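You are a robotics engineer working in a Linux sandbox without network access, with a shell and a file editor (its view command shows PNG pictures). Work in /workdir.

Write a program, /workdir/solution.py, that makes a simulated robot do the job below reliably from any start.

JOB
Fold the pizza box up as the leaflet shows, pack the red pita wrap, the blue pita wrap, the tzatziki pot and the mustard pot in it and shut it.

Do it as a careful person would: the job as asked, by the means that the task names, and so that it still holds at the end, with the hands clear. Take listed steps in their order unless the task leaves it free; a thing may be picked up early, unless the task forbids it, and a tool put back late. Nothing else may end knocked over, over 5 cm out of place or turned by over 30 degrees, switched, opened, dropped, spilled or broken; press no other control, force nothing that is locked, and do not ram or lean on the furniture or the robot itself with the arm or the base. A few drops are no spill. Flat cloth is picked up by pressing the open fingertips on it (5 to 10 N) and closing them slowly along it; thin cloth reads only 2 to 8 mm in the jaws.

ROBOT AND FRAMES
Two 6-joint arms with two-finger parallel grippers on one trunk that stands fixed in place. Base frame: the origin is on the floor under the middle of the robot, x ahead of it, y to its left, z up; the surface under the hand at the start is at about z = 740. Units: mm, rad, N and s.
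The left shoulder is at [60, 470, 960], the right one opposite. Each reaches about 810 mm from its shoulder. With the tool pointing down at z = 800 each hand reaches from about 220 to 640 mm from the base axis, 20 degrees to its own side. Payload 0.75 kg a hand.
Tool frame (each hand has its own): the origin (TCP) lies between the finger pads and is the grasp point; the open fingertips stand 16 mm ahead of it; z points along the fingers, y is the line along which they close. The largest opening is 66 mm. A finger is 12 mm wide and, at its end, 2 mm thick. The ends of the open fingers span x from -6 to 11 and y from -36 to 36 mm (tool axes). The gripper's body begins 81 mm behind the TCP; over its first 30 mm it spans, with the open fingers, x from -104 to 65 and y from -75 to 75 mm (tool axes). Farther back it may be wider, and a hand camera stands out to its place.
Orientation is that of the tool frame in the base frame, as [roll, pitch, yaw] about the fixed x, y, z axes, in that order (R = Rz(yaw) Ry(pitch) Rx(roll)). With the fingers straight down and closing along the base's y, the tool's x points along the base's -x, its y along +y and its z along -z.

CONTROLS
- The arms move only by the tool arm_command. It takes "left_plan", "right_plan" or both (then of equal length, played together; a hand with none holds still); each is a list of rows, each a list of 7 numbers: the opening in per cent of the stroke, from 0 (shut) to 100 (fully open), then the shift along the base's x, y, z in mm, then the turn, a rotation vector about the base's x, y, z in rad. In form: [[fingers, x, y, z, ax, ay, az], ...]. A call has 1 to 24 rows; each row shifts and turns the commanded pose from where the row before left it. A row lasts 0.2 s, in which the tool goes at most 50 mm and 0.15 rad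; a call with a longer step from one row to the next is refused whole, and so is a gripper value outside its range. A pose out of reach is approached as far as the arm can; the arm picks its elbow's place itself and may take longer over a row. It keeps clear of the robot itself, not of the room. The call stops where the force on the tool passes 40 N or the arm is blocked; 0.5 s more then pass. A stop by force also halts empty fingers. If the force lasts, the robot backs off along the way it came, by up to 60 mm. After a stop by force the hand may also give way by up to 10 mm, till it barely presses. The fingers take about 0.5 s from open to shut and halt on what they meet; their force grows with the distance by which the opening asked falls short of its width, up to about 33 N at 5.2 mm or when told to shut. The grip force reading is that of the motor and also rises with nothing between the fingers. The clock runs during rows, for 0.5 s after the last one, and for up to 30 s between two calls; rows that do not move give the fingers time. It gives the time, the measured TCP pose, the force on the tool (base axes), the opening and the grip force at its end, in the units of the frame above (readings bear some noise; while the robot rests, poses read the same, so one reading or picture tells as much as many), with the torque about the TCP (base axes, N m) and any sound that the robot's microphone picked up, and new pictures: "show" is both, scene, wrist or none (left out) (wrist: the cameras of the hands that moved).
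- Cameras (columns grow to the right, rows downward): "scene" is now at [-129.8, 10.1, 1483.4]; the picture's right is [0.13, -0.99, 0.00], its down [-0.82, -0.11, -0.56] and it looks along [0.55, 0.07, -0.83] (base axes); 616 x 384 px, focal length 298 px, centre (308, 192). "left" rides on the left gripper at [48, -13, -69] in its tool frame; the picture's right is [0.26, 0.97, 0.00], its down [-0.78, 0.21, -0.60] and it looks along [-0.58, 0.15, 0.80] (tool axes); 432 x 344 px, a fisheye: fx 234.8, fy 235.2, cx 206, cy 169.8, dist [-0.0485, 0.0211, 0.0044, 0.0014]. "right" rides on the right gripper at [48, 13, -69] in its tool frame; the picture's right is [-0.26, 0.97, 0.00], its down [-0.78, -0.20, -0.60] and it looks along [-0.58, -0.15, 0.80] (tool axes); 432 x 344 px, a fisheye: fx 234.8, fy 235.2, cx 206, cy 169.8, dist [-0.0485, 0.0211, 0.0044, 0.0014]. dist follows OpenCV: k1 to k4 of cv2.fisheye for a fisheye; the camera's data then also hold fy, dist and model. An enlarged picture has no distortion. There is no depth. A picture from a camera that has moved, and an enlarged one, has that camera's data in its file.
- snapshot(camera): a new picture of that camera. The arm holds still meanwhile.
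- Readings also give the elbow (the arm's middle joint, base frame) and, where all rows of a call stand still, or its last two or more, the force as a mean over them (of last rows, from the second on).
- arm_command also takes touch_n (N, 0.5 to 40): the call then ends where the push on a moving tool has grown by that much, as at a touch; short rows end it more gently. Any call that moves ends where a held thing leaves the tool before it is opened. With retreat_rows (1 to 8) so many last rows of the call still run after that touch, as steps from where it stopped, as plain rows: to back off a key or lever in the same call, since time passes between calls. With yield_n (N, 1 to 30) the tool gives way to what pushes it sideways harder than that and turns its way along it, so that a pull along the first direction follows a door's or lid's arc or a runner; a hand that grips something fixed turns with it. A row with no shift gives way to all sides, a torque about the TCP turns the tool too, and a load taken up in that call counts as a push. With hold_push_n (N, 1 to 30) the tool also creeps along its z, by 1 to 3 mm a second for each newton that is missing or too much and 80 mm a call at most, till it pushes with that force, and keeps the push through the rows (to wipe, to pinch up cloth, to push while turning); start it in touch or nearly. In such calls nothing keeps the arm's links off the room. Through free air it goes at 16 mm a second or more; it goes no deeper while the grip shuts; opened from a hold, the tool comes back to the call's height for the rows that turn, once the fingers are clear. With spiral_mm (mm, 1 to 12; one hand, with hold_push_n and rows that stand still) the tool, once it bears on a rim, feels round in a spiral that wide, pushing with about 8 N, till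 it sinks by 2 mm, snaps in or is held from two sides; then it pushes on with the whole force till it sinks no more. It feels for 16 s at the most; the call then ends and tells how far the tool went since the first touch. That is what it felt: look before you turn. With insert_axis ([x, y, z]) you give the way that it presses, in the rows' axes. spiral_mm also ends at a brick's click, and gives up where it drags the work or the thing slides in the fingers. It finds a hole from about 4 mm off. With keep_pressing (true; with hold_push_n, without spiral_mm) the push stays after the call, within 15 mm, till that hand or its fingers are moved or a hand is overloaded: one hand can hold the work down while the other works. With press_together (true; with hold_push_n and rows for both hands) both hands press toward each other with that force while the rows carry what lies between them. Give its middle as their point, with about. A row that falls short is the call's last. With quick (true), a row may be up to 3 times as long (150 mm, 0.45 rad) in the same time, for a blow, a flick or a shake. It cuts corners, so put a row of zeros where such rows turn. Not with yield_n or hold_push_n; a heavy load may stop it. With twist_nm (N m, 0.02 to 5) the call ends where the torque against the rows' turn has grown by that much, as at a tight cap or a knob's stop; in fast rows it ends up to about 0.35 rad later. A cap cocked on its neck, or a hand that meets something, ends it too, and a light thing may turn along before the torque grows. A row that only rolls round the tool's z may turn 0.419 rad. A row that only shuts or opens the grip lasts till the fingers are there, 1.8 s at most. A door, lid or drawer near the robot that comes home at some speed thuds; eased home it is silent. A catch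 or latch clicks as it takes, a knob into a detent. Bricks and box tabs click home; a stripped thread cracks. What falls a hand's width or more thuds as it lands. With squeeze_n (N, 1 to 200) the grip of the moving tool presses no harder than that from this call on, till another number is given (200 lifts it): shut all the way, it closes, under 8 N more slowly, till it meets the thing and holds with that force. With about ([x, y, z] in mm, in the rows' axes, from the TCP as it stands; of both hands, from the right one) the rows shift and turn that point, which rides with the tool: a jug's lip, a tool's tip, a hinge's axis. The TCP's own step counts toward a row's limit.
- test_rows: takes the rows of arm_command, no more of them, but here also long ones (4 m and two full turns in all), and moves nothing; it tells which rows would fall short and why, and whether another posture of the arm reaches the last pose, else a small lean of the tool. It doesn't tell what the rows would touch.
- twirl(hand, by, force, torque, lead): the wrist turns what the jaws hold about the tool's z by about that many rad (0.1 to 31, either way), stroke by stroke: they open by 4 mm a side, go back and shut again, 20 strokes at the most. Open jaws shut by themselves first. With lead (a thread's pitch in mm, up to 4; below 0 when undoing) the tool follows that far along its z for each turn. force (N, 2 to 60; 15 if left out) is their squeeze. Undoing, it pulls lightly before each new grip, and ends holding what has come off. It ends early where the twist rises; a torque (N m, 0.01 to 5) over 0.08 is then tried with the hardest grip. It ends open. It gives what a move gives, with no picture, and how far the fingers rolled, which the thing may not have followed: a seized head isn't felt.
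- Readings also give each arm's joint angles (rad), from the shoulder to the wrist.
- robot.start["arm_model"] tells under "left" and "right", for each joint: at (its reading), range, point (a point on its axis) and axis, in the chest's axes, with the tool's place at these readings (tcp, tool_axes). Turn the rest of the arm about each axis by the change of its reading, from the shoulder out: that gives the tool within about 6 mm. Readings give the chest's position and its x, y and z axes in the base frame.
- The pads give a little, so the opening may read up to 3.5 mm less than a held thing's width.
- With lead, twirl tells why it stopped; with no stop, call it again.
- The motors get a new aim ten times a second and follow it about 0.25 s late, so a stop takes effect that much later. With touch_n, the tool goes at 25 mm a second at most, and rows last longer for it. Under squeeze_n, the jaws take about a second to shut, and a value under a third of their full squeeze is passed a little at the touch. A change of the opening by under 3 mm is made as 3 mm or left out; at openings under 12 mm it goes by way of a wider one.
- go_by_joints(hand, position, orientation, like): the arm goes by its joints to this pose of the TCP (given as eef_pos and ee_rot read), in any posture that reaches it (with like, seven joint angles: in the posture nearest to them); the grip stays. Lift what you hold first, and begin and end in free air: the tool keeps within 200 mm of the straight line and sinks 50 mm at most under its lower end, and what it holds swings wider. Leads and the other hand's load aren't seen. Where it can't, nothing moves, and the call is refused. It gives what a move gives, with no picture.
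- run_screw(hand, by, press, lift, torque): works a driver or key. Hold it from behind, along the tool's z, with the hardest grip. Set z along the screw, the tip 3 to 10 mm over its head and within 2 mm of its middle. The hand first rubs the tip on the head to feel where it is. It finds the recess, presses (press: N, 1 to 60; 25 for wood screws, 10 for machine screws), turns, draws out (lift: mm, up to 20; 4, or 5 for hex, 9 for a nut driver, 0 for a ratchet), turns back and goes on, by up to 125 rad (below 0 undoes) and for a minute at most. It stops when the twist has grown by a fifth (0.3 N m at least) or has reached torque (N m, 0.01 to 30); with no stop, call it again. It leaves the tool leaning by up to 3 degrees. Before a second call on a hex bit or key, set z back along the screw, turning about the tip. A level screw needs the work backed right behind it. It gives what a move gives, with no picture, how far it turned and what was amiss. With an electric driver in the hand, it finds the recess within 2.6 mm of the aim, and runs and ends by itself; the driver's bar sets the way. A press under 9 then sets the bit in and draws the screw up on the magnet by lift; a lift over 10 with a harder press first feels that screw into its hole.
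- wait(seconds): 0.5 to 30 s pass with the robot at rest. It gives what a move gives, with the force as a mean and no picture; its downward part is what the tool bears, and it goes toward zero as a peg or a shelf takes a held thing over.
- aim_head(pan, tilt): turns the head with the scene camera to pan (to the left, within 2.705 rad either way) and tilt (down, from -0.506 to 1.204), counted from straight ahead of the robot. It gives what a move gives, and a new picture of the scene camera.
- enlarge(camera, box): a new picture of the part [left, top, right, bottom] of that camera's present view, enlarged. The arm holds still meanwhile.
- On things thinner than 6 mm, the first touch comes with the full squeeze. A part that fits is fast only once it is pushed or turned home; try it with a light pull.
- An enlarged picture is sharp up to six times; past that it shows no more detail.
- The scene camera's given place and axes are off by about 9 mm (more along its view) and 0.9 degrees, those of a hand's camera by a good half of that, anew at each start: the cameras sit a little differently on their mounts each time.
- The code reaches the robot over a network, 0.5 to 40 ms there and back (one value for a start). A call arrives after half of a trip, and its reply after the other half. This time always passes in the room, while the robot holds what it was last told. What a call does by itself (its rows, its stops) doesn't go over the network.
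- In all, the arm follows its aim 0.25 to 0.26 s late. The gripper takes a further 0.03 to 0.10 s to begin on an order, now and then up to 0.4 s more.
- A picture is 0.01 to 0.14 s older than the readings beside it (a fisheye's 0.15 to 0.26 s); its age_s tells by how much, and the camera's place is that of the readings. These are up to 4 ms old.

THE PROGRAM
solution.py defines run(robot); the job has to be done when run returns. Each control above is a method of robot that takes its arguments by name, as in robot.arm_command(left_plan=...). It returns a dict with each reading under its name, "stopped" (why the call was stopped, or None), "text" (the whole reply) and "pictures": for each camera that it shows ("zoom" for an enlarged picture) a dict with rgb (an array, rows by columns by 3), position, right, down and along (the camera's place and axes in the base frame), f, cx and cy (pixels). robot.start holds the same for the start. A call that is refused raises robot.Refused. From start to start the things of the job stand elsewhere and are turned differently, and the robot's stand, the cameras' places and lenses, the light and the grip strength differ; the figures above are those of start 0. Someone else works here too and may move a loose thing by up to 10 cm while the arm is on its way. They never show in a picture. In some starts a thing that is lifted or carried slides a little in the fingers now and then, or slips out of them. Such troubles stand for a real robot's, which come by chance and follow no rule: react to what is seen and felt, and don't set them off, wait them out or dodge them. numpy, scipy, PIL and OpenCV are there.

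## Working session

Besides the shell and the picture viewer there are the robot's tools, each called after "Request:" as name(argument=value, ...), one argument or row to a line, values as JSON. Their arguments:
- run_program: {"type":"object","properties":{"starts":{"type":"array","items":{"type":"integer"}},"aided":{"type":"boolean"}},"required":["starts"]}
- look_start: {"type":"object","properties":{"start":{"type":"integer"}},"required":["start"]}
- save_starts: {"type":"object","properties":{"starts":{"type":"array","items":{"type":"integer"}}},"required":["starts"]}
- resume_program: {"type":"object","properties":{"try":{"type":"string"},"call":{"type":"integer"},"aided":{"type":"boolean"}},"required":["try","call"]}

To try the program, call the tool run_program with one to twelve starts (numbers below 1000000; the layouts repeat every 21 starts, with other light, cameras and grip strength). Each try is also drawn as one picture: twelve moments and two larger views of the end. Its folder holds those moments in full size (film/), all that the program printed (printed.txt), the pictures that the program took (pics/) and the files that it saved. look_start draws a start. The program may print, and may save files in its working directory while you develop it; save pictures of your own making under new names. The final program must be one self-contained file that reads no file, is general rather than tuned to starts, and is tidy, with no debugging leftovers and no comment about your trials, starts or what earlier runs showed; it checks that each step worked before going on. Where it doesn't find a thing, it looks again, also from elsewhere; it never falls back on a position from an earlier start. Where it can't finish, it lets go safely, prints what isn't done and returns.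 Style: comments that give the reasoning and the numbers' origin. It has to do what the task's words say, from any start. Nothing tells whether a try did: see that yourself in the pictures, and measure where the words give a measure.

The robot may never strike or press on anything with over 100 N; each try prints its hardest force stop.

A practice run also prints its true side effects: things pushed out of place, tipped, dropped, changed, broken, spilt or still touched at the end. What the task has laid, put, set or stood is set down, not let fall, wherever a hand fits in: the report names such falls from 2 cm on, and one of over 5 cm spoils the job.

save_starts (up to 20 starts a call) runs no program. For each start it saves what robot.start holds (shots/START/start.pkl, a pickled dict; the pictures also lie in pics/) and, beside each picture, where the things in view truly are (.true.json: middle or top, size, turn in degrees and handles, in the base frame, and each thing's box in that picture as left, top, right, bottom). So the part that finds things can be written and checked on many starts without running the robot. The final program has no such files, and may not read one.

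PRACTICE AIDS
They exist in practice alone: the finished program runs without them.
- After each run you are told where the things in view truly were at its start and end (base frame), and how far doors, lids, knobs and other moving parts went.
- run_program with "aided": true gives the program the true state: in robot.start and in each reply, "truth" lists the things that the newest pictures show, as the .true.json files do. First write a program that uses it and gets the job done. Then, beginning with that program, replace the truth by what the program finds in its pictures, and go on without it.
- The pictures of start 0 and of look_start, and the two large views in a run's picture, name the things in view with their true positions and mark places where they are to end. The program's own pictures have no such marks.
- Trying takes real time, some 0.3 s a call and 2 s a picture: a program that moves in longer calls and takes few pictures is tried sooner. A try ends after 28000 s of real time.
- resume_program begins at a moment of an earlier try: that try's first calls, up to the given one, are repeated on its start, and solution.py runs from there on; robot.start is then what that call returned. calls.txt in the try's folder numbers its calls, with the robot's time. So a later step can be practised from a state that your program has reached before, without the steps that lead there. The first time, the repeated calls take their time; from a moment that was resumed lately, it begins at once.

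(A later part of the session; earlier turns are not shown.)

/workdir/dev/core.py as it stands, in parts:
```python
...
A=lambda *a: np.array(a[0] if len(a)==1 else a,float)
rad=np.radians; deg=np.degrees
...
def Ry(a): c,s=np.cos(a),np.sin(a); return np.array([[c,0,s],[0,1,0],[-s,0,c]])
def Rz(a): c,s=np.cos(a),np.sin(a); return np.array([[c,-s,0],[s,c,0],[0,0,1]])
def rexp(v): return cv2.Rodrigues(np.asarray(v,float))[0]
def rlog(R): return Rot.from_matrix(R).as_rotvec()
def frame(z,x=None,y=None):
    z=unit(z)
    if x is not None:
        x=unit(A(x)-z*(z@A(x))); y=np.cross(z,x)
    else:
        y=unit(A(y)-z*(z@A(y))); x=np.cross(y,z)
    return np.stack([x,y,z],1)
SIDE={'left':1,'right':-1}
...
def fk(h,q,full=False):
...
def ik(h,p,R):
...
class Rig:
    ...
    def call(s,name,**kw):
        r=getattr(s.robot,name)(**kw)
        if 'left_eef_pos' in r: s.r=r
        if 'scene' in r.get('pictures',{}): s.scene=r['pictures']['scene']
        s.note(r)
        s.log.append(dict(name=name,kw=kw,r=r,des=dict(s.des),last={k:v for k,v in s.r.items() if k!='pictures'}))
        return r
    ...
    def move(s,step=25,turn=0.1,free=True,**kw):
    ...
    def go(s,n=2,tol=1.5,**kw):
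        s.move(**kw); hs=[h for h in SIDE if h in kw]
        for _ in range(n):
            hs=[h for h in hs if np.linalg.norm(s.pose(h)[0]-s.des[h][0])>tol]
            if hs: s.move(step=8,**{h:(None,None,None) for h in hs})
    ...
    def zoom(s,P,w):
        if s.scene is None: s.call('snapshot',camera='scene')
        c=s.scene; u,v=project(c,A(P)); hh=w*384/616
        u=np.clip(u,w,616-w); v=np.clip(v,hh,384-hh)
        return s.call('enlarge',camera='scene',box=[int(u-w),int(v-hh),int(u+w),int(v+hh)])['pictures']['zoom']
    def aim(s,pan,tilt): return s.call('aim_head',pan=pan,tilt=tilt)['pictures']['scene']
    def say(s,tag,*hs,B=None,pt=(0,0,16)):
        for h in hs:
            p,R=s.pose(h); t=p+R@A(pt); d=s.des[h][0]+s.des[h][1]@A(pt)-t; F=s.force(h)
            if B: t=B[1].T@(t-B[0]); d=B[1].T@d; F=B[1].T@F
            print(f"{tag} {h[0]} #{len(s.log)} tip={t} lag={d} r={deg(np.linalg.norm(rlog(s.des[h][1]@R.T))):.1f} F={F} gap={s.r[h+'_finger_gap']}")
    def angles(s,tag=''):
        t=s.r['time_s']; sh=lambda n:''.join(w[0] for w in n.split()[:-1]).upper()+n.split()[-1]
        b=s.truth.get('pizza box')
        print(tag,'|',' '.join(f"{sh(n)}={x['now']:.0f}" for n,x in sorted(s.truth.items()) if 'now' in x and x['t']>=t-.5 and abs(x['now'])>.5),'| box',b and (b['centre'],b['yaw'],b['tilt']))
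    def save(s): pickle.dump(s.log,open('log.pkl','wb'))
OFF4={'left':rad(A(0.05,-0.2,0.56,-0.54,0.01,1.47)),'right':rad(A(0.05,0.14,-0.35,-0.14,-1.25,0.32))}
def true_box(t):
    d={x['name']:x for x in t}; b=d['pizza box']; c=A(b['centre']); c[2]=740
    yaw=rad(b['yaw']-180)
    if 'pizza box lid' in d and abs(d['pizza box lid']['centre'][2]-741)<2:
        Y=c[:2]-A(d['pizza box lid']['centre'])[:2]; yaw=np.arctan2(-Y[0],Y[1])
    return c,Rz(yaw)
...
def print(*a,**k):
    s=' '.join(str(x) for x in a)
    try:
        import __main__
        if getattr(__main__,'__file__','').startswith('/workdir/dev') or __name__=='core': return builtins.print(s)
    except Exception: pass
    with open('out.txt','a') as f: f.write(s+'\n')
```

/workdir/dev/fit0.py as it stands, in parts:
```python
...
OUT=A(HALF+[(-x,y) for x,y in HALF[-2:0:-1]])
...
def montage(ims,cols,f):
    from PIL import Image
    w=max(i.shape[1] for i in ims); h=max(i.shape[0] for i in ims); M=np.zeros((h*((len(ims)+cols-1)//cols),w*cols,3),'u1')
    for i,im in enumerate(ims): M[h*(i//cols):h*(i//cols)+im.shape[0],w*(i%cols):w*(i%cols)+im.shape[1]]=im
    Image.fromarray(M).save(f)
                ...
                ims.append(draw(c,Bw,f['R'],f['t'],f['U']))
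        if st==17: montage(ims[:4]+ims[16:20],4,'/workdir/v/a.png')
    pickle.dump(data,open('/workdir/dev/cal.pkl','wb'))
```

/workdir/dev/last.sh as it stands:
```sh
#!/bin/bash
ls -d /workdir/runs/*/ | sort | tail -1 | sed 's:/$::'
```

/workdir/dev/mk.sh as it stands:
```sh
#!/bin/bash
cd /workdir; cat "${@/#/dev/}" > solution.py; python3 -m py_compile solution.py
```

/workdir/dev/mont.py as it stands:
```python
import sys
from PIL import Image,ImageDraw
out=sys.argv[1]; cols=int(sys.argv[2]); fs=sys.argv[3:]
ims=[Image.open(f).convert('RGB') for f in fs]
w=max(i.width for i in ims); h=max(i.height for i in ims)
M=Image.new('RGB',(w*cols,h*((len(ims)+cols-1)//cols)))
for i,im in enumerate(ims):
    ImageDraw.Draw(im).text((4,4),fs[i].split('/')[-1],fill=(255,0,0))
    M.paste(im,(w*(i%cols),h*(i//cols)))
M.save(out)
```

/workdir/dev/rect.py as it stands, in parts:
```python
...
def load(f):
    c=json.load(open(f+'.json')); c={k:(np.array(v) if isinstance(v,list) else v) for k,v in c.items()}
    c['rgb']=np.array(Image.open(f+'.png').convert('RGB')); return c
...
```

```bash
cd /workdir; cat > dev/e6.py <<'EOF'
def run(robot):
    g=Rig(robot,OFF4)
    try: job(g)
    finally: g.save()
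def job(g):
    g.aim(0.2,0.95)
    g.move(left=(A(300,300,950),frame([0,0,-1],x=[-1,-.3,0]),100),right=(A(330,-380,1000),frame([0,0,-1],x=[-1,0,0]),100))
    for sq,press,r0 in [(12,17,-2.5),(16,19,-3)]:
        g.zoom(A(420,50,740),125)
        B=true_box(g.log[-1]['r']['truth']); c,Rb=B
        W=lambda *p:c+Rb@A(p)
        def at(p,R,pt,gr=None): return (W(*p)-R@A(pt),R,gr)
        Y=0
        RR=lambda th: Rb@Ry(rad(th))@frame([0,0,-1],y=[-1,0,0])
        IN=(2.5,-33,16); OUT=(2.5,33,16)
        g.move(left=at((-88,Y,100),RR(r0),IN,100),squeeze_n=200)
        g.go(left=at((-88,Y,9),RR(r0),IN,100))
        g.move(left=at((-88,Y,-2),RR(r0),IN),free=False,step=1.5); g.say('press','left',B=B,pt=IN); g.say('press','left',B=B,pt=OUT)
        g.move(left=[(None,None,60)]*3,free=False,squeeze_n=6); g.say('pinch','left',B=B,pt=IN); print(g.r['left_grip_force'])
        gap=g.r['left_finger_gap']; IN=(2.5,-gap/2,16)
        g.move(left=at((-88,Y,3-press),RR(r0),IN),free=False,step=2); g.say('press','left',B=B,pt=IN)
        g.move(left=[(None,None,60)]*3,free=False,squeeze_n=sq); g.say('pinch','left',B=B,pt=IN); print(g.r['left_grip_force'])
        for th in (2,6,10,15,22,30,38,45):
            gap=g.r['left_finger_gap']; IN=(2.5,-gap/2,16)
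            g.move(left=at((-88,Y,3-press),RR(th),IN,60),free=False,turn=.04,show='wrist'); g.say(f'roll {th}','left',B=B,pt=IN)
            g.angles(str(g.r['left_grip_force']))
            if g.truth['right side']['now']<2 and th>3: break
        ok=g.truth['right side']['now']>10
        g.zoom(W(-100,0,20),75); g.angles()
        g.move(left=at((-88,Y,0),RR(th),IN),free=False,step=3)
        g.move(left=[(None,None,100)]*2,free=False,show='wrist'); g.say('open','left',B=B,pt=IN)
        g.zoom(W(-100,0,20),75); g.angles()
        g.move(left=at((-88,Y,100),RR(30),IN,100))
        g.zoom(W(-100,0,20),75); g.angles()
        if ok: break
    g.call('wait',seconds=20); g.zoom(W(-100,0,20),75); g.angles('after')
EOF
dev/mk.sh core.py e6.py
```

```text
(no output)
```

Request:
run_program(
  starts=[4],
  aided=true,
)

```text
start 4: the program ran to its end; ended at 58 s after 27 calls; force stops 1, the hardest at 40 N; side effects: none; picture: runs/017_start4/film.png
truly, at the start (base frame, mm): pizza box middle [421.0, 130.0, 741.0], turned 180.0 degrees; red pita wrap middle [511.0, 491.0, 757.0], turned 43.0 degrees; pizza box inside top [421.0, 128.0, 743.0], turned 180.0 degrees; blue pita wrap middle [507.0, -371.0, 757.0], turned -161.0 degrees; tzatziki pot middle [343.0, 400.0, 756.0], turned -138.0 degrees; mustard pot middle [379.0, -352.0, 756.0], turned -132.0 degrees; pizza box right back ear middle [294.0, 0.0, 741.0], turned to 0.0 degrees (shut 90.0, open 0.0); pizza box back wall middle [420.0, -2.0, 741.0], turned to -0.0 degrees (shut 90.0, open 0.0); pizza box right lid wing middle [303.0, -130.0, 741.0], turned to 0.0 degrees (shut 90.0, open 0.0); pizza box lid middle [419.0, -128.0, 741.0], turned to 0.0 degrees (shut 90.0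, open 0.0); pizza box right side middle [295.0, 130.0, 741.0], turned to 0.0 degrees (shut 90.0, open 0.0); pizza box left back ear middle [546.0, -2.0, 741.0], turned to 0.0 degrees (shut 90.0, open 0.0); pizza box left lid wing middle [536.0, -132.0, 741.0], turned to 0.0 degrees (shut 90.0, open 0.0); pizza box right front ear middle [296.0, 263.0, 741.0], turned to -0.0 degrees (shut 90.0, open 0.0); pizza box lid flap middle [418.0, -249.0, 741.0], turned to 0.0 degrees (shut 90.0, open 0.0); pizza box front wall middle [422.0, 261.0, 741.0], turned to -0.0 degrees (shut 90.0, open 0.0)
truly, at the end (base frame, mm): pizza box middle [440.0, 118.0, 741.0], turned 180.0 degrees; red pita wrap middle [511.0, 491.0, 757.0], turned 43.0 degrees; pizza box inside top [440.0, 117.0, 743.0], turned 180.0 degrees; blue pita wrap middle [507.0, -371.0, 757.0], turned -161.0 degrees; tzatziki pot middle [343.0, 400.0, 756.0], turned -138.0 degrees; mustard pot middle [379.0, -352.0, 756.0], turned -132.0 degrees; pizza box right side middle [315.0, 119.0, 751.0], turned to 21.5 degrees (shut 90.0, open 0.0); pizza box right front ear middle [316.0, 251.0, 751.0], turned to 0.0 degrees (shut 90.0, open 0.0); pizza box right back ear middle [315.0, -12.0, 751.0], turned to 0.1 degrees (shut 90.0, open 0.0); pizza box front wall middle [441.0, 250.0, 742.0], turned to 0.3 degrees (shut 90.0, open 0.0); pizza box wall top middle [441.0, 277.0, 742.0], turned to -0.0 degrees (shut 90.0, open 0.0); pizza box back wall middle [439.0, -13.0, 741.0], turned to 0.0 degrees (shut 90.0, open 0.0); pizza box inner wall middle [441.0, 305.0, 742.0], turned to -0.0 degrees (shut 90.0, open 0.0); pizza box left side middle [566.0, 118.0, 742.0], turned to 0.0 degrees (shut 90.0, open 0.0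); pizza box left front ear middle [567.0, 250.0, 742.0], turned to 0.1 degrees (shut 90.0, open 0.0); pizza box right lid wing middle [322.0, -142.0, 742.0], turned to 0.1 degrees (shut 90.0, open 0.0)
truly, parts that move: pizza box right back ear turns from 90 (shut) to 0 (open) degrees: 0 at the start, 0 to 0.1 on the way, 0.1 at the end; pizza box back wall turns from 90 (shut) to 0 (open) degrees: -0 at the start, -0 to 0.1 on the way, 0 at the end; pizza box right lid wing turns from 90 (shut) to 0 (open) degrees: 0 at the start, 0 to 0.1 on the way, 0.1 at the end; pizza box lid turns from 90 (shut) to 0 (open) degrees: 0 at the start, 0 to 0 on the way, 0 at the end; pizza box right side turns from 90 (shut) to 0 (open) degrees: 0 at the start, 0 to 49.8 on the way, 21.5 at the end; pizza box left back ear turns from 90 (shut) to 0 (open) degrees: 0 at the start, 0 to 0.2 on the way, 0.2 at the end; pizza box left lid wing turns from 90 (shut) to 0 (open) degrees: 0 at the start, 0 to 0 on the way, 0 at the end; pizza box right front ear turns from 90 (shut) to 0 (open) degrees: -0 at the start, -0 to 0.1 on the way, 0 at the end
```

```bash
cd /workdir; d=$(dev/last.sh); cat $d/out.txt; python3 dev/mont.py v/a.png 4 $(ls $d/pics/*left.png | tail -n +2| head -12)
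```

```text
press l #8 tip=[-89.9   3.4   2.4] lag=[ 1.9 -3.4 -4.4] r=0.8 F=[-4.3  5.9 14.2] gap=65.6
press l #8 tip=[-155.9    2.9    0.2] lag=[ 1.9 -2.9 -5.1] r=0.8 F=[-4.3  5.9 14.2] gap=65.6
pinch l #9 tip=[-87.7   2.4   2.6] lag=[-0.3 -2.4 -4.6] r=0.4 F=[-3.3  4.8 14.3] gap=62.1
8.0
press l #10 tip=[-87.3  -1.1   2. ] lag=[ -0.7   1.1 -16. ] r=0.6 F=[-11.2  17.3  30.7] gap=61.4
STOP stopped in row 2 (left hand): the force on the tool passed its limit at 40 N (the readings
pinch l #11 tip=[-87.1  -1.7   2.3] lag=[0. 0. 0.] r=0.0 F=[-3.1  1.8  5.8] gap=60.6
7.0
roll 2 l #12 tip=[-83.5  -7.4   2.2] lag=[ -4.5   7.4 -16.2] r=2.0 F=[-8.1  9.5 23.6] gap=57.1
10.4 | Rside=4 | box ([431.0, 120.0, 741.0], 180.0, 0)
roll 6 l #13 tip=[-85.   -7.6   2.2] lag=[ -3.    7.6 -16.2] r=1.8 F=[-8.5  8.4 26.1] gap=56.8
9.8 | Rside=9 | box ([431.0, 120.0, 741.0], 180.0, 0)
roll 10 l #14 tip=[-84.6  -7.6   2.3] lag=[ -3.4   7.6 -16.3] r=1.8 F=[-8.1  6.7 26. ] gap=56.6
9.8 | Rside=14 | box ([431.0, 119.0, 741.0], 180.0, 0)
roll 15 l #15 tip=[-84.6  -7.6   2.5] lag=[ -3.4   7.6 -16.5] r=2.0 F=[-9.5  8.5 24.7] gap=56.2
9.7 | Rside=19 | box ([431.0, 119.0, 741.0], 180.0, 0)
roll 22 l #16 tip=[-84.3  -7.6   2.5] lag=[ -3.7   7.6 -16.5] r=2.0 F=[-8.5  8.1 24.7] gap=55.4
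9.4 | Rside=28 | box ([431.0, 119.0, 741.0], 180.0, 0)
roll 30 l #17 tip=[-84.4  -7.3   2.6] lag=[ -3.6   7.3 -16.6] r=1.8 F=[-8.   7.3 24.1] gap=54.2
8.2 | Rside=37 | box ([431.0, 119.0, 741.0], 180.0, 0)
roll 38 l #18 tip=[-86.3  -7.9   2.2] lag=[ -1.7   7.9 -16.2] r=1.5 F=[-10.    6.5  23.5] gap=50.6
8.1 | Rside=45 | box ([431.0, 119.0, 741.0], 180.0, 0)
roll 45 l #19 tip=[-90.4  -8.3   2. ] lag=[  2.4   8.3 -16. ] r=1.3 F=[-13.4   9.   27.1] gap=47.4
9.0 | Rside=50 | box ([431.0, 119.0, 741.0], 180.0, 0)
 | Rside=50 | box ([431.0, 119.0, 741.0], 180.0, 0)
STOP stopped in row 5 (left hand): the held thing left the tool; the commanded pose is now the 
open l #22 tip=[-89.4  -3.7   8.3] lag=[ 1.8  2.7 -7.5] r=0.8 F=[-5.5  3.3 11.9] gap=64.2
 | Rside=22 | box ([440.0, 117.0, 741.0], 180.0, 0)
 | Rside=22 | box ([440.0, 118.0, 741.0], 180.0, 0)
after | Rside=22 | box ([440.0, 118.0, 741.0], 180.0, 0)
```

```bash
cd /workdir/dev; cat > lay.py <<'EOF'
from fit0 import *
import glob
L={}
for st in range(40):
    for f in glob.glob(f'/workdir/shots/{st}/pics/*.true.json'):
        for t in json.load(open(f))['things']: L.setdefault(st%21,{}).setdefault(t['name'],t)
pickle.dump(L,open('lay.pkl','wb'))
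ims=[]
for k in range(21):
    im=np.full((330,470,3),255,'u1'); P=lambda p:tuple(np.round([235-p[1]/3,330-(p[0]-0)/3]).astype(int))
    d=L[k]; b=d['pizza box']; R=Rz(rad(b['yaw']-180))[:2,:2]; c=A(b['centre'][:2])
    cv2.polylines(im,[np.array([P(c+R@p) for p in OUT])],True,(160,110,50),1)
    for n,col in (('red pita wrap',(220,0,0)),('blue pita wrap',(0,0,220)),('tzatziki pot',(0,160,0)),('mustard pot',(220,190,0))):
        if n not in d: continue
        t=d[n]; cc=A(t['centre'][:2]); Rr=Rz(rad(t['yaw']))[:2,:2]
        if 'pot' in n: cv2.circle(im,P(cc),9,col,-1)
        else: cv2.fillPoly(im,[np.array([P(cc+Rr@A(a*22,b_*68)) for a,b_ in((1,1),(1,-1),(-1,-1),(-1,1))])],col)
    for n in d:
        if 'leaflet' in n: 
            t=d[n]; cc=A(t['centre'][:2]); Rr=Rz(rad(t['yaw']))[:2,:2]; s=t['size']
            cv2.polylines(im,[np.array([P(cc+Rr@A(a*s[0]/2,b_*s[1]/2)) for a,b_ in((1,1),(1,-1),(-1,-1),(-1,1))])],True,(0,0,0),1)
    for s in (1,-1): cv2.circle(im,P((60,470*s)),4,(0,0,0),-1); cv2.circle(im,P((60,470*s)),200,(200,200,200),1)
    cv2.line(im,P((165,-700)),P((165,700)),(0,0,0),1)
    cv2.putText(im,f"{k}: {c} {(b['yaw'])%360-180:.0f}",(5,15),0,.5,(0,0,0)); ims.append(im)
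    print(k,c,b['yaw']%360-180,[ (n[:4],d[n]['centre'][:2]) for n in d if 'box' not in n])
montage(ims,4,'/workdir/v/a.png')
EOF
python3 lay.py
```

```text
0 [401.  93.] -37.0 [('red ', [251.0, 479.0]), ('blue', [415.0, -390.0]), ('tzat', [436.0, 506.0]), ('must', [263.0, -275.0])]
1 [468.  98.] -31.0 [('red ', [672.0, 244.0]), ('blue', [317.0, -441.0]), ('tzat', [515.0, 508.0]), ('must', [538.0, -319.0])]
2 [432.  38.] 3.0 [('red ', [688.0, 358.0]), ('blue', [560.0, -423.0]), ('tzat', [402.0, 380.0]), ('must', [391.0, -440.0])]
3 [416. 186.] 11.0 [('red ', [646.0, 366.0]), ('blue', [510.0, -303.0]), ('tzat', [302.0, 506.0]), ('must', [314.0, -262.0])]
4 [421. 130.] 0.0 [('red ', [511.0, 491.0]), ('blue', [507.0, -371.0]), ('tzat', [343.0, 400.0]), ('must', [379.0, -352.0])]
5 [467.  51.] -3.0 [('red ', [574.0, 470.0]), ('blue', [458.0, -436.0]), ('tzat', [291.0, 314.0]), ('must', [302.0, -349.0])]
6 [413. 148.] 9.0 [('red ', [582.0, 474.0]), ('blue', [464.0, -488.0]), ('tzat', [393.0, 502.0]), ('must', [332.0, -329.0])]
7 [437. 201.] 0.0 [('red ', [302.0, 510.0]), ('blue', [550.0, -339.0]), ('tzat', [401.0, 487.0]), ('must', [278.0, -373.0])]
8 [381. 212.] -9.0 [('red ', [560.0, 547.0]), ('blue', [313.0, -349.0]), ('tzat', [415.0, 501.0]), ('must', [470.0, -366.0])]
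9 [440.  49.] 2.0 [('red ', [567.0, 480.0]), ('blue', [454.0, -490.0]), ('tzat', [401.0, 416.0]), ('must', [281.0, -305.0])]
10 [408.  85.] 10.0 [('red ', [602.0, 453.0]), ('blue', [431.0, -432.0]), ('tzat', [712.0, 215.0]), ('must', [306.0, -360.0])]
11 [415. 114.] -10.0 [('red ', [405.0, 453.0]), ('blue', [396.0, -459.0]), ('tzat', [617.0, 306.0]), ('must', [651.0, -441.0])]
12 [438.  43.] 3.0 [('red ', [658.0, 427.0]), ('blue', [367.0, -406.0]), ('tzat', [384.0, 376.0]), ('must', [596.0, -437.0])]
13 [449. 230.] -18.0 [('red ', [610.0, 482.0]), ('blue', [562.0, -295.0]), ('tzat', [309.0, 533.0]), ('must', [367.0, -238.0])]
14 [428. 116.] -22.0 [('red ', [392.0, 493.0]), ('blue', [531.0, -413.0]), ('tzat', [326.0, 352.0]), ('must', [417.0, -347.0])]
15 [387.  89.] 7.0 [('red ', [630.0, 296.0]), ('blue', [484.0, -448.0]), ('tzat', [394.0, 420.0]), ('must', [276.0, -344.0])]
16 [381. 103.] 16.0 [('red ', [288.0, 561.0]), ('blue', [472.0, -403.0]), ('tzat', [270.0, 373.0]), ('must', [293.0, -365.0])]
17 [408. 104.] -10.0 [('red ', [550.0, 432.0]), ('blue', [521.0, -430.0]), ('tzat', [309.0, 378.0]), ('must', [335.0, -362.0])]
18 [397.  43.] -19.0 [('red ', [612.0, 403.0]), ('blue', [503.0, -300.0]), ('tzat', [462.0, 444.0]), ('must', [439.0, -423.0])]
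19 [435. 197.] -28.0 [('red ', [514.0, 484.0]), ('blue', [682.0, -397.0]), ('tzat', [310.0, 435.0]), ('must', [315.0, -333.0])]
20 [433. 134.] -6.0 [('red ', [529.0, 485.0]), ('blue', [485.0, -350.0]), ('tzat', [379.0, 525.0]), ('must', [248.0, -264.0])]
```

View /workdir/v/a.png

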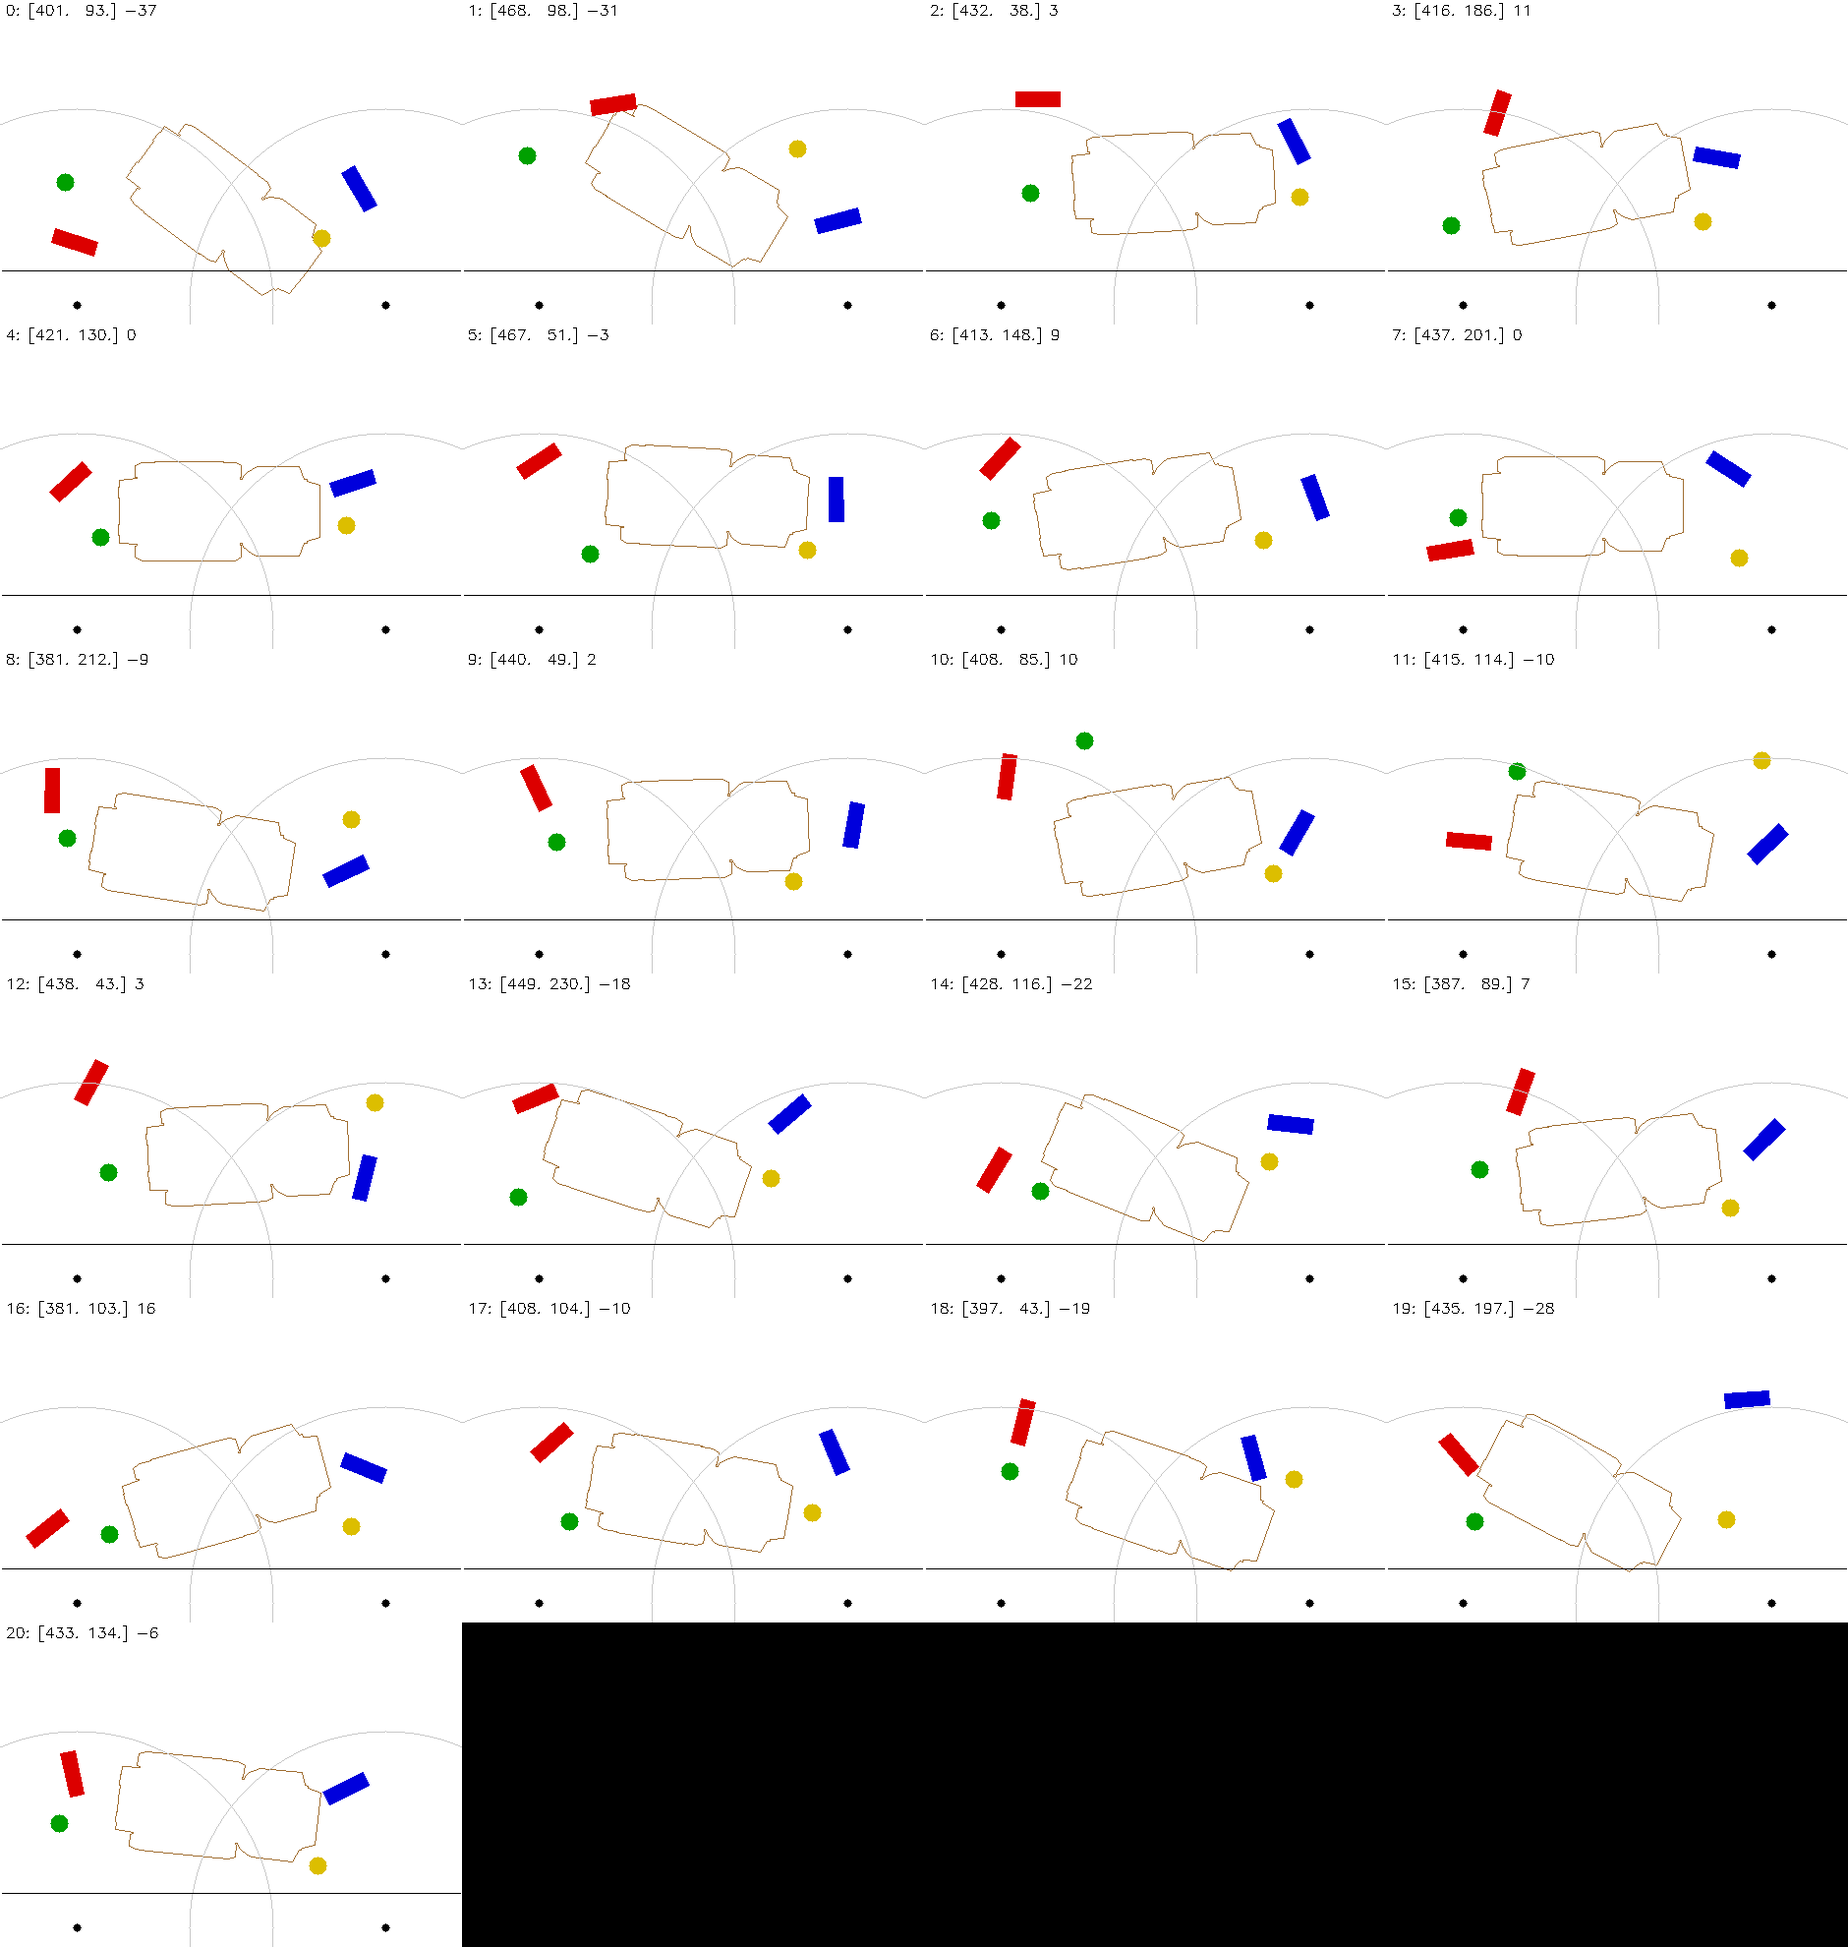

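```bash
cd /workdir/dev; cat > stiff.py <<'EOF'
from core import *
import glob
D=[]
for f in sorted(glob.glob('/workdir/runs/01[1-7]*/log.pkl')):
    log=pickle.load(open(f,'rb')); st=pickle.load(open('/workdir/shots/4/start.pkl','rb'))
    get=lambda r,h:(A(r[h+'_eef_pos']),Rot.from_euler('xyz',r[h+'_ee_rot']).as_matrix())
    cmd={h:get(st,h) for h in SIDE}
    for e in log:
        if e['name']!='arm_command': continue
        r=e['r']
        if r['stopped']: break
        for h in SIDE:
            if h+'_plan' not in e['kw']: continue
            p,R=cmd[h]
            for row in e['kw'][h+'_plan']: p=p+A(row[1:4]); R=rexp(row[4:])@R
            cmd[h]=(p,R); qc=ik(h,p,R); q=np.delete(A(r[h+'_joint angles']),2); J=fk(h,q,True)[2].copy(); J[:3]/=1000
            tau=-J.T@np.r_[r[h+'_wrist_force'],r[h+'_wrist_torque']]
            D.append(np.r_[deg(qc-q),tau,h=='left'])
D=A(D)
im=np.full((600,1200,3),255,'u1')
for j in range(6):
    x,y=D[:,6+j],D[:,j]; k=np.polyfit(x,y,1); print(j,'deg/Nm %.3f'%k[0],'K %.1f'%(1/rad(k[0])),'off %.2f'%k[1],'res %.2f'%np.std(y-np.polyval(k,x)),'range',x.min().round(2),x.max().round(2),y.min().round(2),y.max().round(2))
    ox,oy=400*(j%3)+200,300*(j//3)+150
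    cv2.line(im,(ox-190,oy),(ox+190,oy),(0,0,0)); cv2.line(im,(ox,oy-140),(ox,oy+140),(0,0,0))
    for a,b,l in zip(x,y,D[:,12]): cv2.circle(im,(int(ox+a/np.abs(x).max()*190),int(oy-b/np.abs(y).max()*140)),2,(255,0,0) if l else (0,0,255),-1)
from PIL import Image; Image.fromarray(im).save('/workdir/v/a.png')
EOF
python3 stiff.py
```

```text
0 deg/Nm 0.189 K 303.1 off -0.10 res 0.57 range -5.98 0.89 -2.29 3.24
1 deg/Nm 0.403 K 142.0 off -0.03 res 1.19 range -4.89 8.77 -11.44 3.01
2 deg/Nm 0.273 K 209.5 off -0.11 res 0.57 range -5.82 4.63 -2.38 3.46
3 deg/Nm 1.364 K 42.0 off -0.04 res 1.96 range -1.55 0.33 -5.43 5.29
4 deg/Nm 0.262 K 219.1 off -0.48 res 1.03 range -4.31 1.55 -3.13 4.2
5 deg/Nm 4.334 K 13.2 off 0.11 res 2.04 range -0.08 0.35 -4.68 5.64
```

View /workdir/v/a.png

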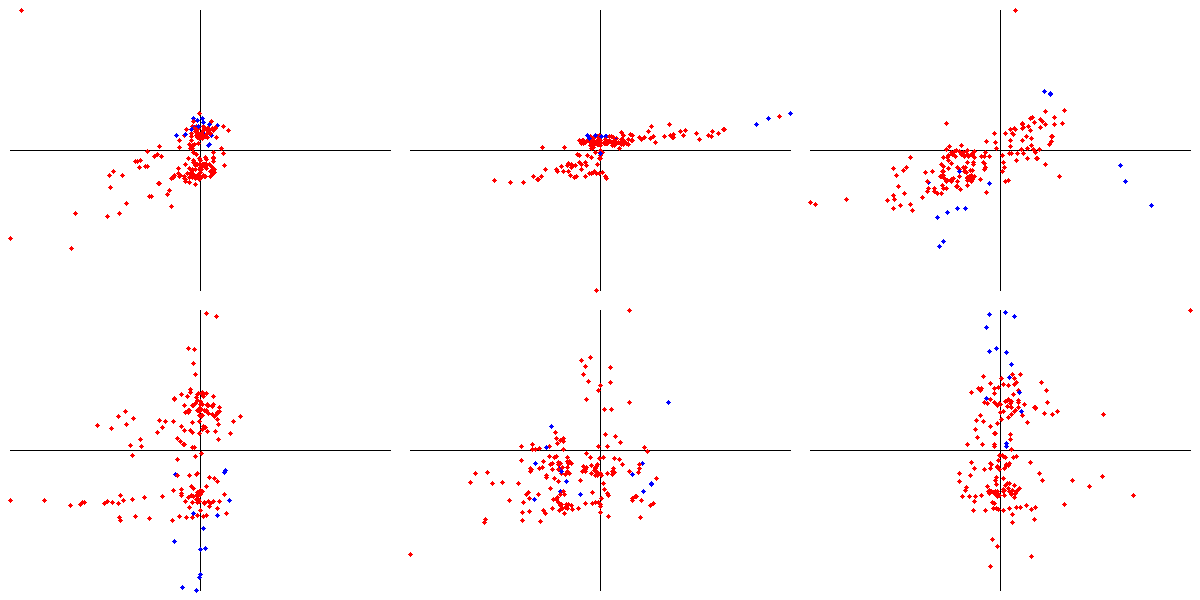

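```bash
cd /workdir/dev; cat > stiff.py <<'EOF'
from core import *
import glob
np.set_printoptions(precision=2)
for f in sorted(glob.glob('/workdir/runs/01[27]*/log.pkl')):
    log=pickle.load(open(f,'rb')); st=pickle.load(open('/workdir/shots/4/start.pkl','rb'))
    get=lambda r,h:(A(r[h+'_eef_pos']),Rot.from_euler('xyz',r[h+'_ee_rot']).as_matrix())
    cmd={h:get(st,h) for h in SIDE}; print(f,cmd['left'][0],get(log[0]['r'],'left')[0])
    for e in log[:24]:
        if e['name']!='arm_command': continue
        r=e['r']
        for h in ['left']:
            if h+'_plan' not in e['kw']: continue
            p,R=cmd[h]
            for row in e['kw'][h+'_plan']: p=p+A(row[1:4]); R=rexp(row[4:])@R
            if r['stopped']: p,R=get(r,h)
            cmd[h]=(p,R); qc=ik(h,p,R); q=np.delete(A(r[h+'_joint angles']),2); J=fk(h,q,True)[2].copy(); J[:3]/=1000
            tau=-J.T@np.r_[r[h+'_wrist_force'],r[h+'_wrist_torque']]
            print(len(e['kw'][h+'_plan']),deg(qc-q),tau,p-get(r,h)[0],deg(rlog(R@get(r,h)[1].T)))
EOF
python3 stiff.py
```

```text
/workdir/runs/012_start4/log.pkl [ 339.5  244.3 1059.1] [ 339.3  243.9 1059. ]
17 [ 0.5   0.37 -0.66 -0.99 -0.77  0.52] [ 0.13 -0.44 -1.79 -0.09 -1.21 -0.04] [ 1.42 -5.89  0.21] [-0.4  -1.23 -0.5 ]
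5 [ 0.52  0.77 -0.05 -1.72 -0.73  1.88] [ 0.48  1.03  1.08  0.2   0.29 -0.01] [-0.57 -0.97 -5.25] [ 0.27 -1.05 -0.  ]
1 [ 0.49  0.79 -1.08 -1.62 -0.34  1.82] [ 0.47 -0.02 -1.8   0.02 -1.29  0.  ] [ 2.63 -6.32 -1.29] [-0.29 -1.31 -0.  ]
1 [ 0.49  0.68 -0.9  -1.65 -0.41  1.86] [ 0.15 -0.14 -1.3  -0.02 -0.89 -0.  ] [ 2.2  -5.06 -1.42] [-0.11 -1.31  0.11]
1 [ 0.49  0.64 -0.89 -1.68 -0.42  1.9 ] [-0.06 -0.39 -1.76 -0.15 -1.12 -0.03] [ 2.38 -5.11 -1.15] [-0.22 -1.3   0.11]
1 [ 0.49  0.65 -0.77 -1.71 -0.43  1.95] [ 0.23 -0.07 -1.31 -0.02 -0.94  0.01] [ 2.27 -4.79 -1.77] [-0.11 -1.31  0.11]
1 [ 0.49  0.6  -0.76 -1.74 -0.39  1.99] [ 0.39 -0.65 -1.6   0.01 -0.93  0.01] [ 2.37 -4.78 -1.27] [-0.22 -1.3   0.11]
1 [ 0.49  0.61 -0.76 -1.77 -0.4   1.91] [ 0.15 -0.11 -0.99 -0.02 -0.71 -0.01] [ 2.18 -4.48 -1.76] [-0.11 -1.31  0.12]
1 [ 0.49  0.74 -0.77 -1.74 -0.41  1.96] [-0.16 -0.02 -0.86 -0.07 -0.64  0.02] [ 1.79 -4.11 -2.54] [ 0.   -1.26  0.12]
1 [ 0.49  0.86 -0.65 -1.78 -0.42  1.88] [ 0.28  1.32 -0.93 -0.02 -1.09  0.02] [ 1.8  -4.01 -3.14] [-0.   -1.26  0.12]
1 [ 0.49  0.99 -0.65 -1.81 -0.54  1.92] [ 0.23  2.04 -1.24 -0.06 -1.57  0.09] [ 1.79 -4.   -4.04] [-0.   -1.26  0.12]
3 [ 0.29 -1.56 -0.79 -1.49  0.21  1.79] [-0.07 -0.86  0.16 -0.05  0.47 -0.  ] [ 5.87 -8.83 17.08] [-1.69 -1.96  0.47]
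2 [ 0.33  0.77 -0.96 -1.57  0.02  1.55] [-0.47 -0.59 -1.65 -0.21 -0.83  0.01] [ 3.24 -3.39 -1.49] [ 0.17 -1.1   0.13]
3 [ 0.34  0.81 -1.07 -1.54  0.21  1.52] [-0.12 -0.57 -1.92 -0.15 -0.96  0.  ] [ 3.64 -3.49 -1.28] [ 0.28 -1.04  0.13]
3 [ 0.06  0.8  -1.18 -1.79  0.1   1.61] [-0.64 -0.83 -2.38 -0.31 -1.14  0.03] [ 6.34 -3.29 -0.72] [ 0.1  -1.38  0.36]
2 [-0.16  0.77 -1.34 -1.9   0.02  1.72] [-1.21 -0.56 -2.75 -0.55 -1.47  0.02] [ 8.14 -3.1  -0.26] [ 0.04 -1.43  0.48]
2 [-0.27  0.74 -1.44 -2.06  0.11  1.71] [-1.98 -0.54 -3.25 -0.78 -1.78  0.03] [ 9.74 -2.9   0.24] [ 0.03 -1.55  0.53]
2 [-0.37  0.77 -1.38 -2.06  0.15  1.53] [-1.66 -0.95 -3.04 -0.66 -1.54  0.03] [10.95 -2.41  0.47] [ 0.03 -1.66  0.53]
2 [-0.59  0.76 -1.49 -2.11  0.06  1.42] [-2.84 -0.75 -2.67 -0.98 -1.37  0.02] [12.35 -2.11  1.02] [ 0.02 -1.77  0.53]
3 [-0.38 -2.14 -0.95 -2.02 -0.1   1.2 ] [-1.71 -2.69 -2.02 -0.71 -0.3  -0.04] [14.16 -8.57 22.64] [-2.16 -2.84  0.32]
/workdir/runs/017_start4/log.pkl [ 339.5  244.3 1059.1] [ 339.3  243.9 1059. ]
14 [-0.06 -0.73  0.33  0.08 -0.55  0.44] [-0.22 -0.02  1.58 -0.06  0.9   0.02] [0.03 0.13 2.26] [-0.64 -0.65  0.54]
13 [-0.27  0.18 -0.1   1.   -1.56 -0.62] [ 0.41 -0.31 -1.46  0.15 -0.93  0.02] [ 1.72 -5.39 -1.25] [-1.71 -0.06 -0.02]
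4 [-0.63  0.46  0.55  1.87 -1.62 -2.1 ] [-0.01  1.07  0.72  0.    0.01 -0.01] [ 0.06  0.4  -5.59] [-1.13  0.76 -0.12]
1 [-0.64  0.45 -0.17  1.92 -1.23 -1.91] [-0.16 -0.08 -1.6  -0.02 -0.84  0.03] [ 2.66 -3.19 -2.32] [-1.52  0.47  0.07]
1 [-0.44 -1.2   0.8   1.49 -1.46 -1.42] [-0.02 -0.13  1.    0.05  0.74  0.03] [ 1.94 -2.57  6.31] [-2.09 -0.21  0.15]
8 [-0.44  1.31  0.18  1.37 -2.15 -1.63] [ 0.03  4.45 -0.15  0.13 -1.35 -0.06] [ 0.8  -1.22 -9.84] [-1.02  0.3  -0.34]
3 [-0.33  1.2   0.23  1.65 -1.75 -1.86] [ 0.11  4.99  0.69  0.16 -0.85 -0.07] [-1.3  -0.32 -9.74] [-0.79  0.81 -0.35]
7 [-0.56  2.77 -0.2   1.41 -3.13 -1.82] [ 0.38  8.29 -2.75  0.07 -4.31 -0.  ] [  1.83  -1.66 -18.43] [-1.05  0.45 -0.34]
3 [-0.04  0.1  -0.09 -0.03  0.16  0.1 ] [-0.66  2.05  0.11 -0.07 -0.33  0.03] [0. 0. 0.] [0. 0. 0.]
2 [-0.28  3.19 -0.19 -0.05 -0.3  -0.3 ] [-0.34  8.11  0.31  0.17 -1.86 -0.09] [ -3.81   8.55 -22.44] [ 2.12  1.54 -0.07]
2 [-0.37  3.15 -0.33 -0.25 -0.45 -0.37] [-0.71  9.1   0.83  0.01 -2.2  -0.13] [ -2.4    8.73 -22.62] [ 2.11  1.31 -0.18]
2 [-0.33  3.22 -0.33 -0.29 -0.3  -0.52] [-1.06  9.42  1.43 -0.19 -2.15 -0.07] [ -2.67   8.81 -22.75] [ 1.94  1.49 -0.29]
3 [-0.4   3.2  -0.33 -0.28 -0.2  -0.65] [-1.04  8.67  0.41 -0.21 -2.66 -0.09] [ -2.68   8.72 -23.1 ] [ 2.02  1.57 -0.45]
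4 [-0.26  3.25 -0.42 -0.65 -0.09 -0.52] [-0.74  8.85  0.68 -0.35 -2.93 -0.11] [ -3.1    8.69 -23.3 ] [ 2.04  1.47 -0.64]
4 [-0.12  3.14 -0.3  -0.91 -0.43 -0.54] [-0.83  8.73  0.75 -0.59 -3.32 -0.03] [ -3.26   8.46 -23.68] [ 1.88  1.18 -0.73]
4 [-0.35  2.86 -0.19 -1.05 -0.83 -0.35] [-1.75  8.1   0.06 -1.18 -4.1  -0.01] [ -1.67   8.92 -23.44] [ 1.92  0.82 -0.22]
4 [-0.58  2.8  -0.39 -1.23 -1.04 -0.17] [-2.37  8.82 -0.72 -1.42 -5.54  0.1 ] [  1.91   9.44 -23.48] [1.7  0.32 0.19]
5 [ 0.   -0.08 -0.03 -0.13  0.03 -0.  ] [ 0.05 -0.24 -0.76  0.26 -0.4  -0.01] [0. 0. 0.] [0. 0. 0.]
2 [-0.11  0.66  0.08 -0.71 -0.88 -0.  ] [-0.95  3.97 -0.14 -0.75 -2.32 -0.05] [ 1.5  2.4 -7.6] [ 0.51 -0.57  0.02]
4 [ 0.29 -1.9   0.98 -0.33 -0.59  0.24] [ 0.59 -0.12  1.76 -0.07  1.35  0.01] [-1.15 -0.1   9.42] [-0.65 -1.2  -0.01]
```

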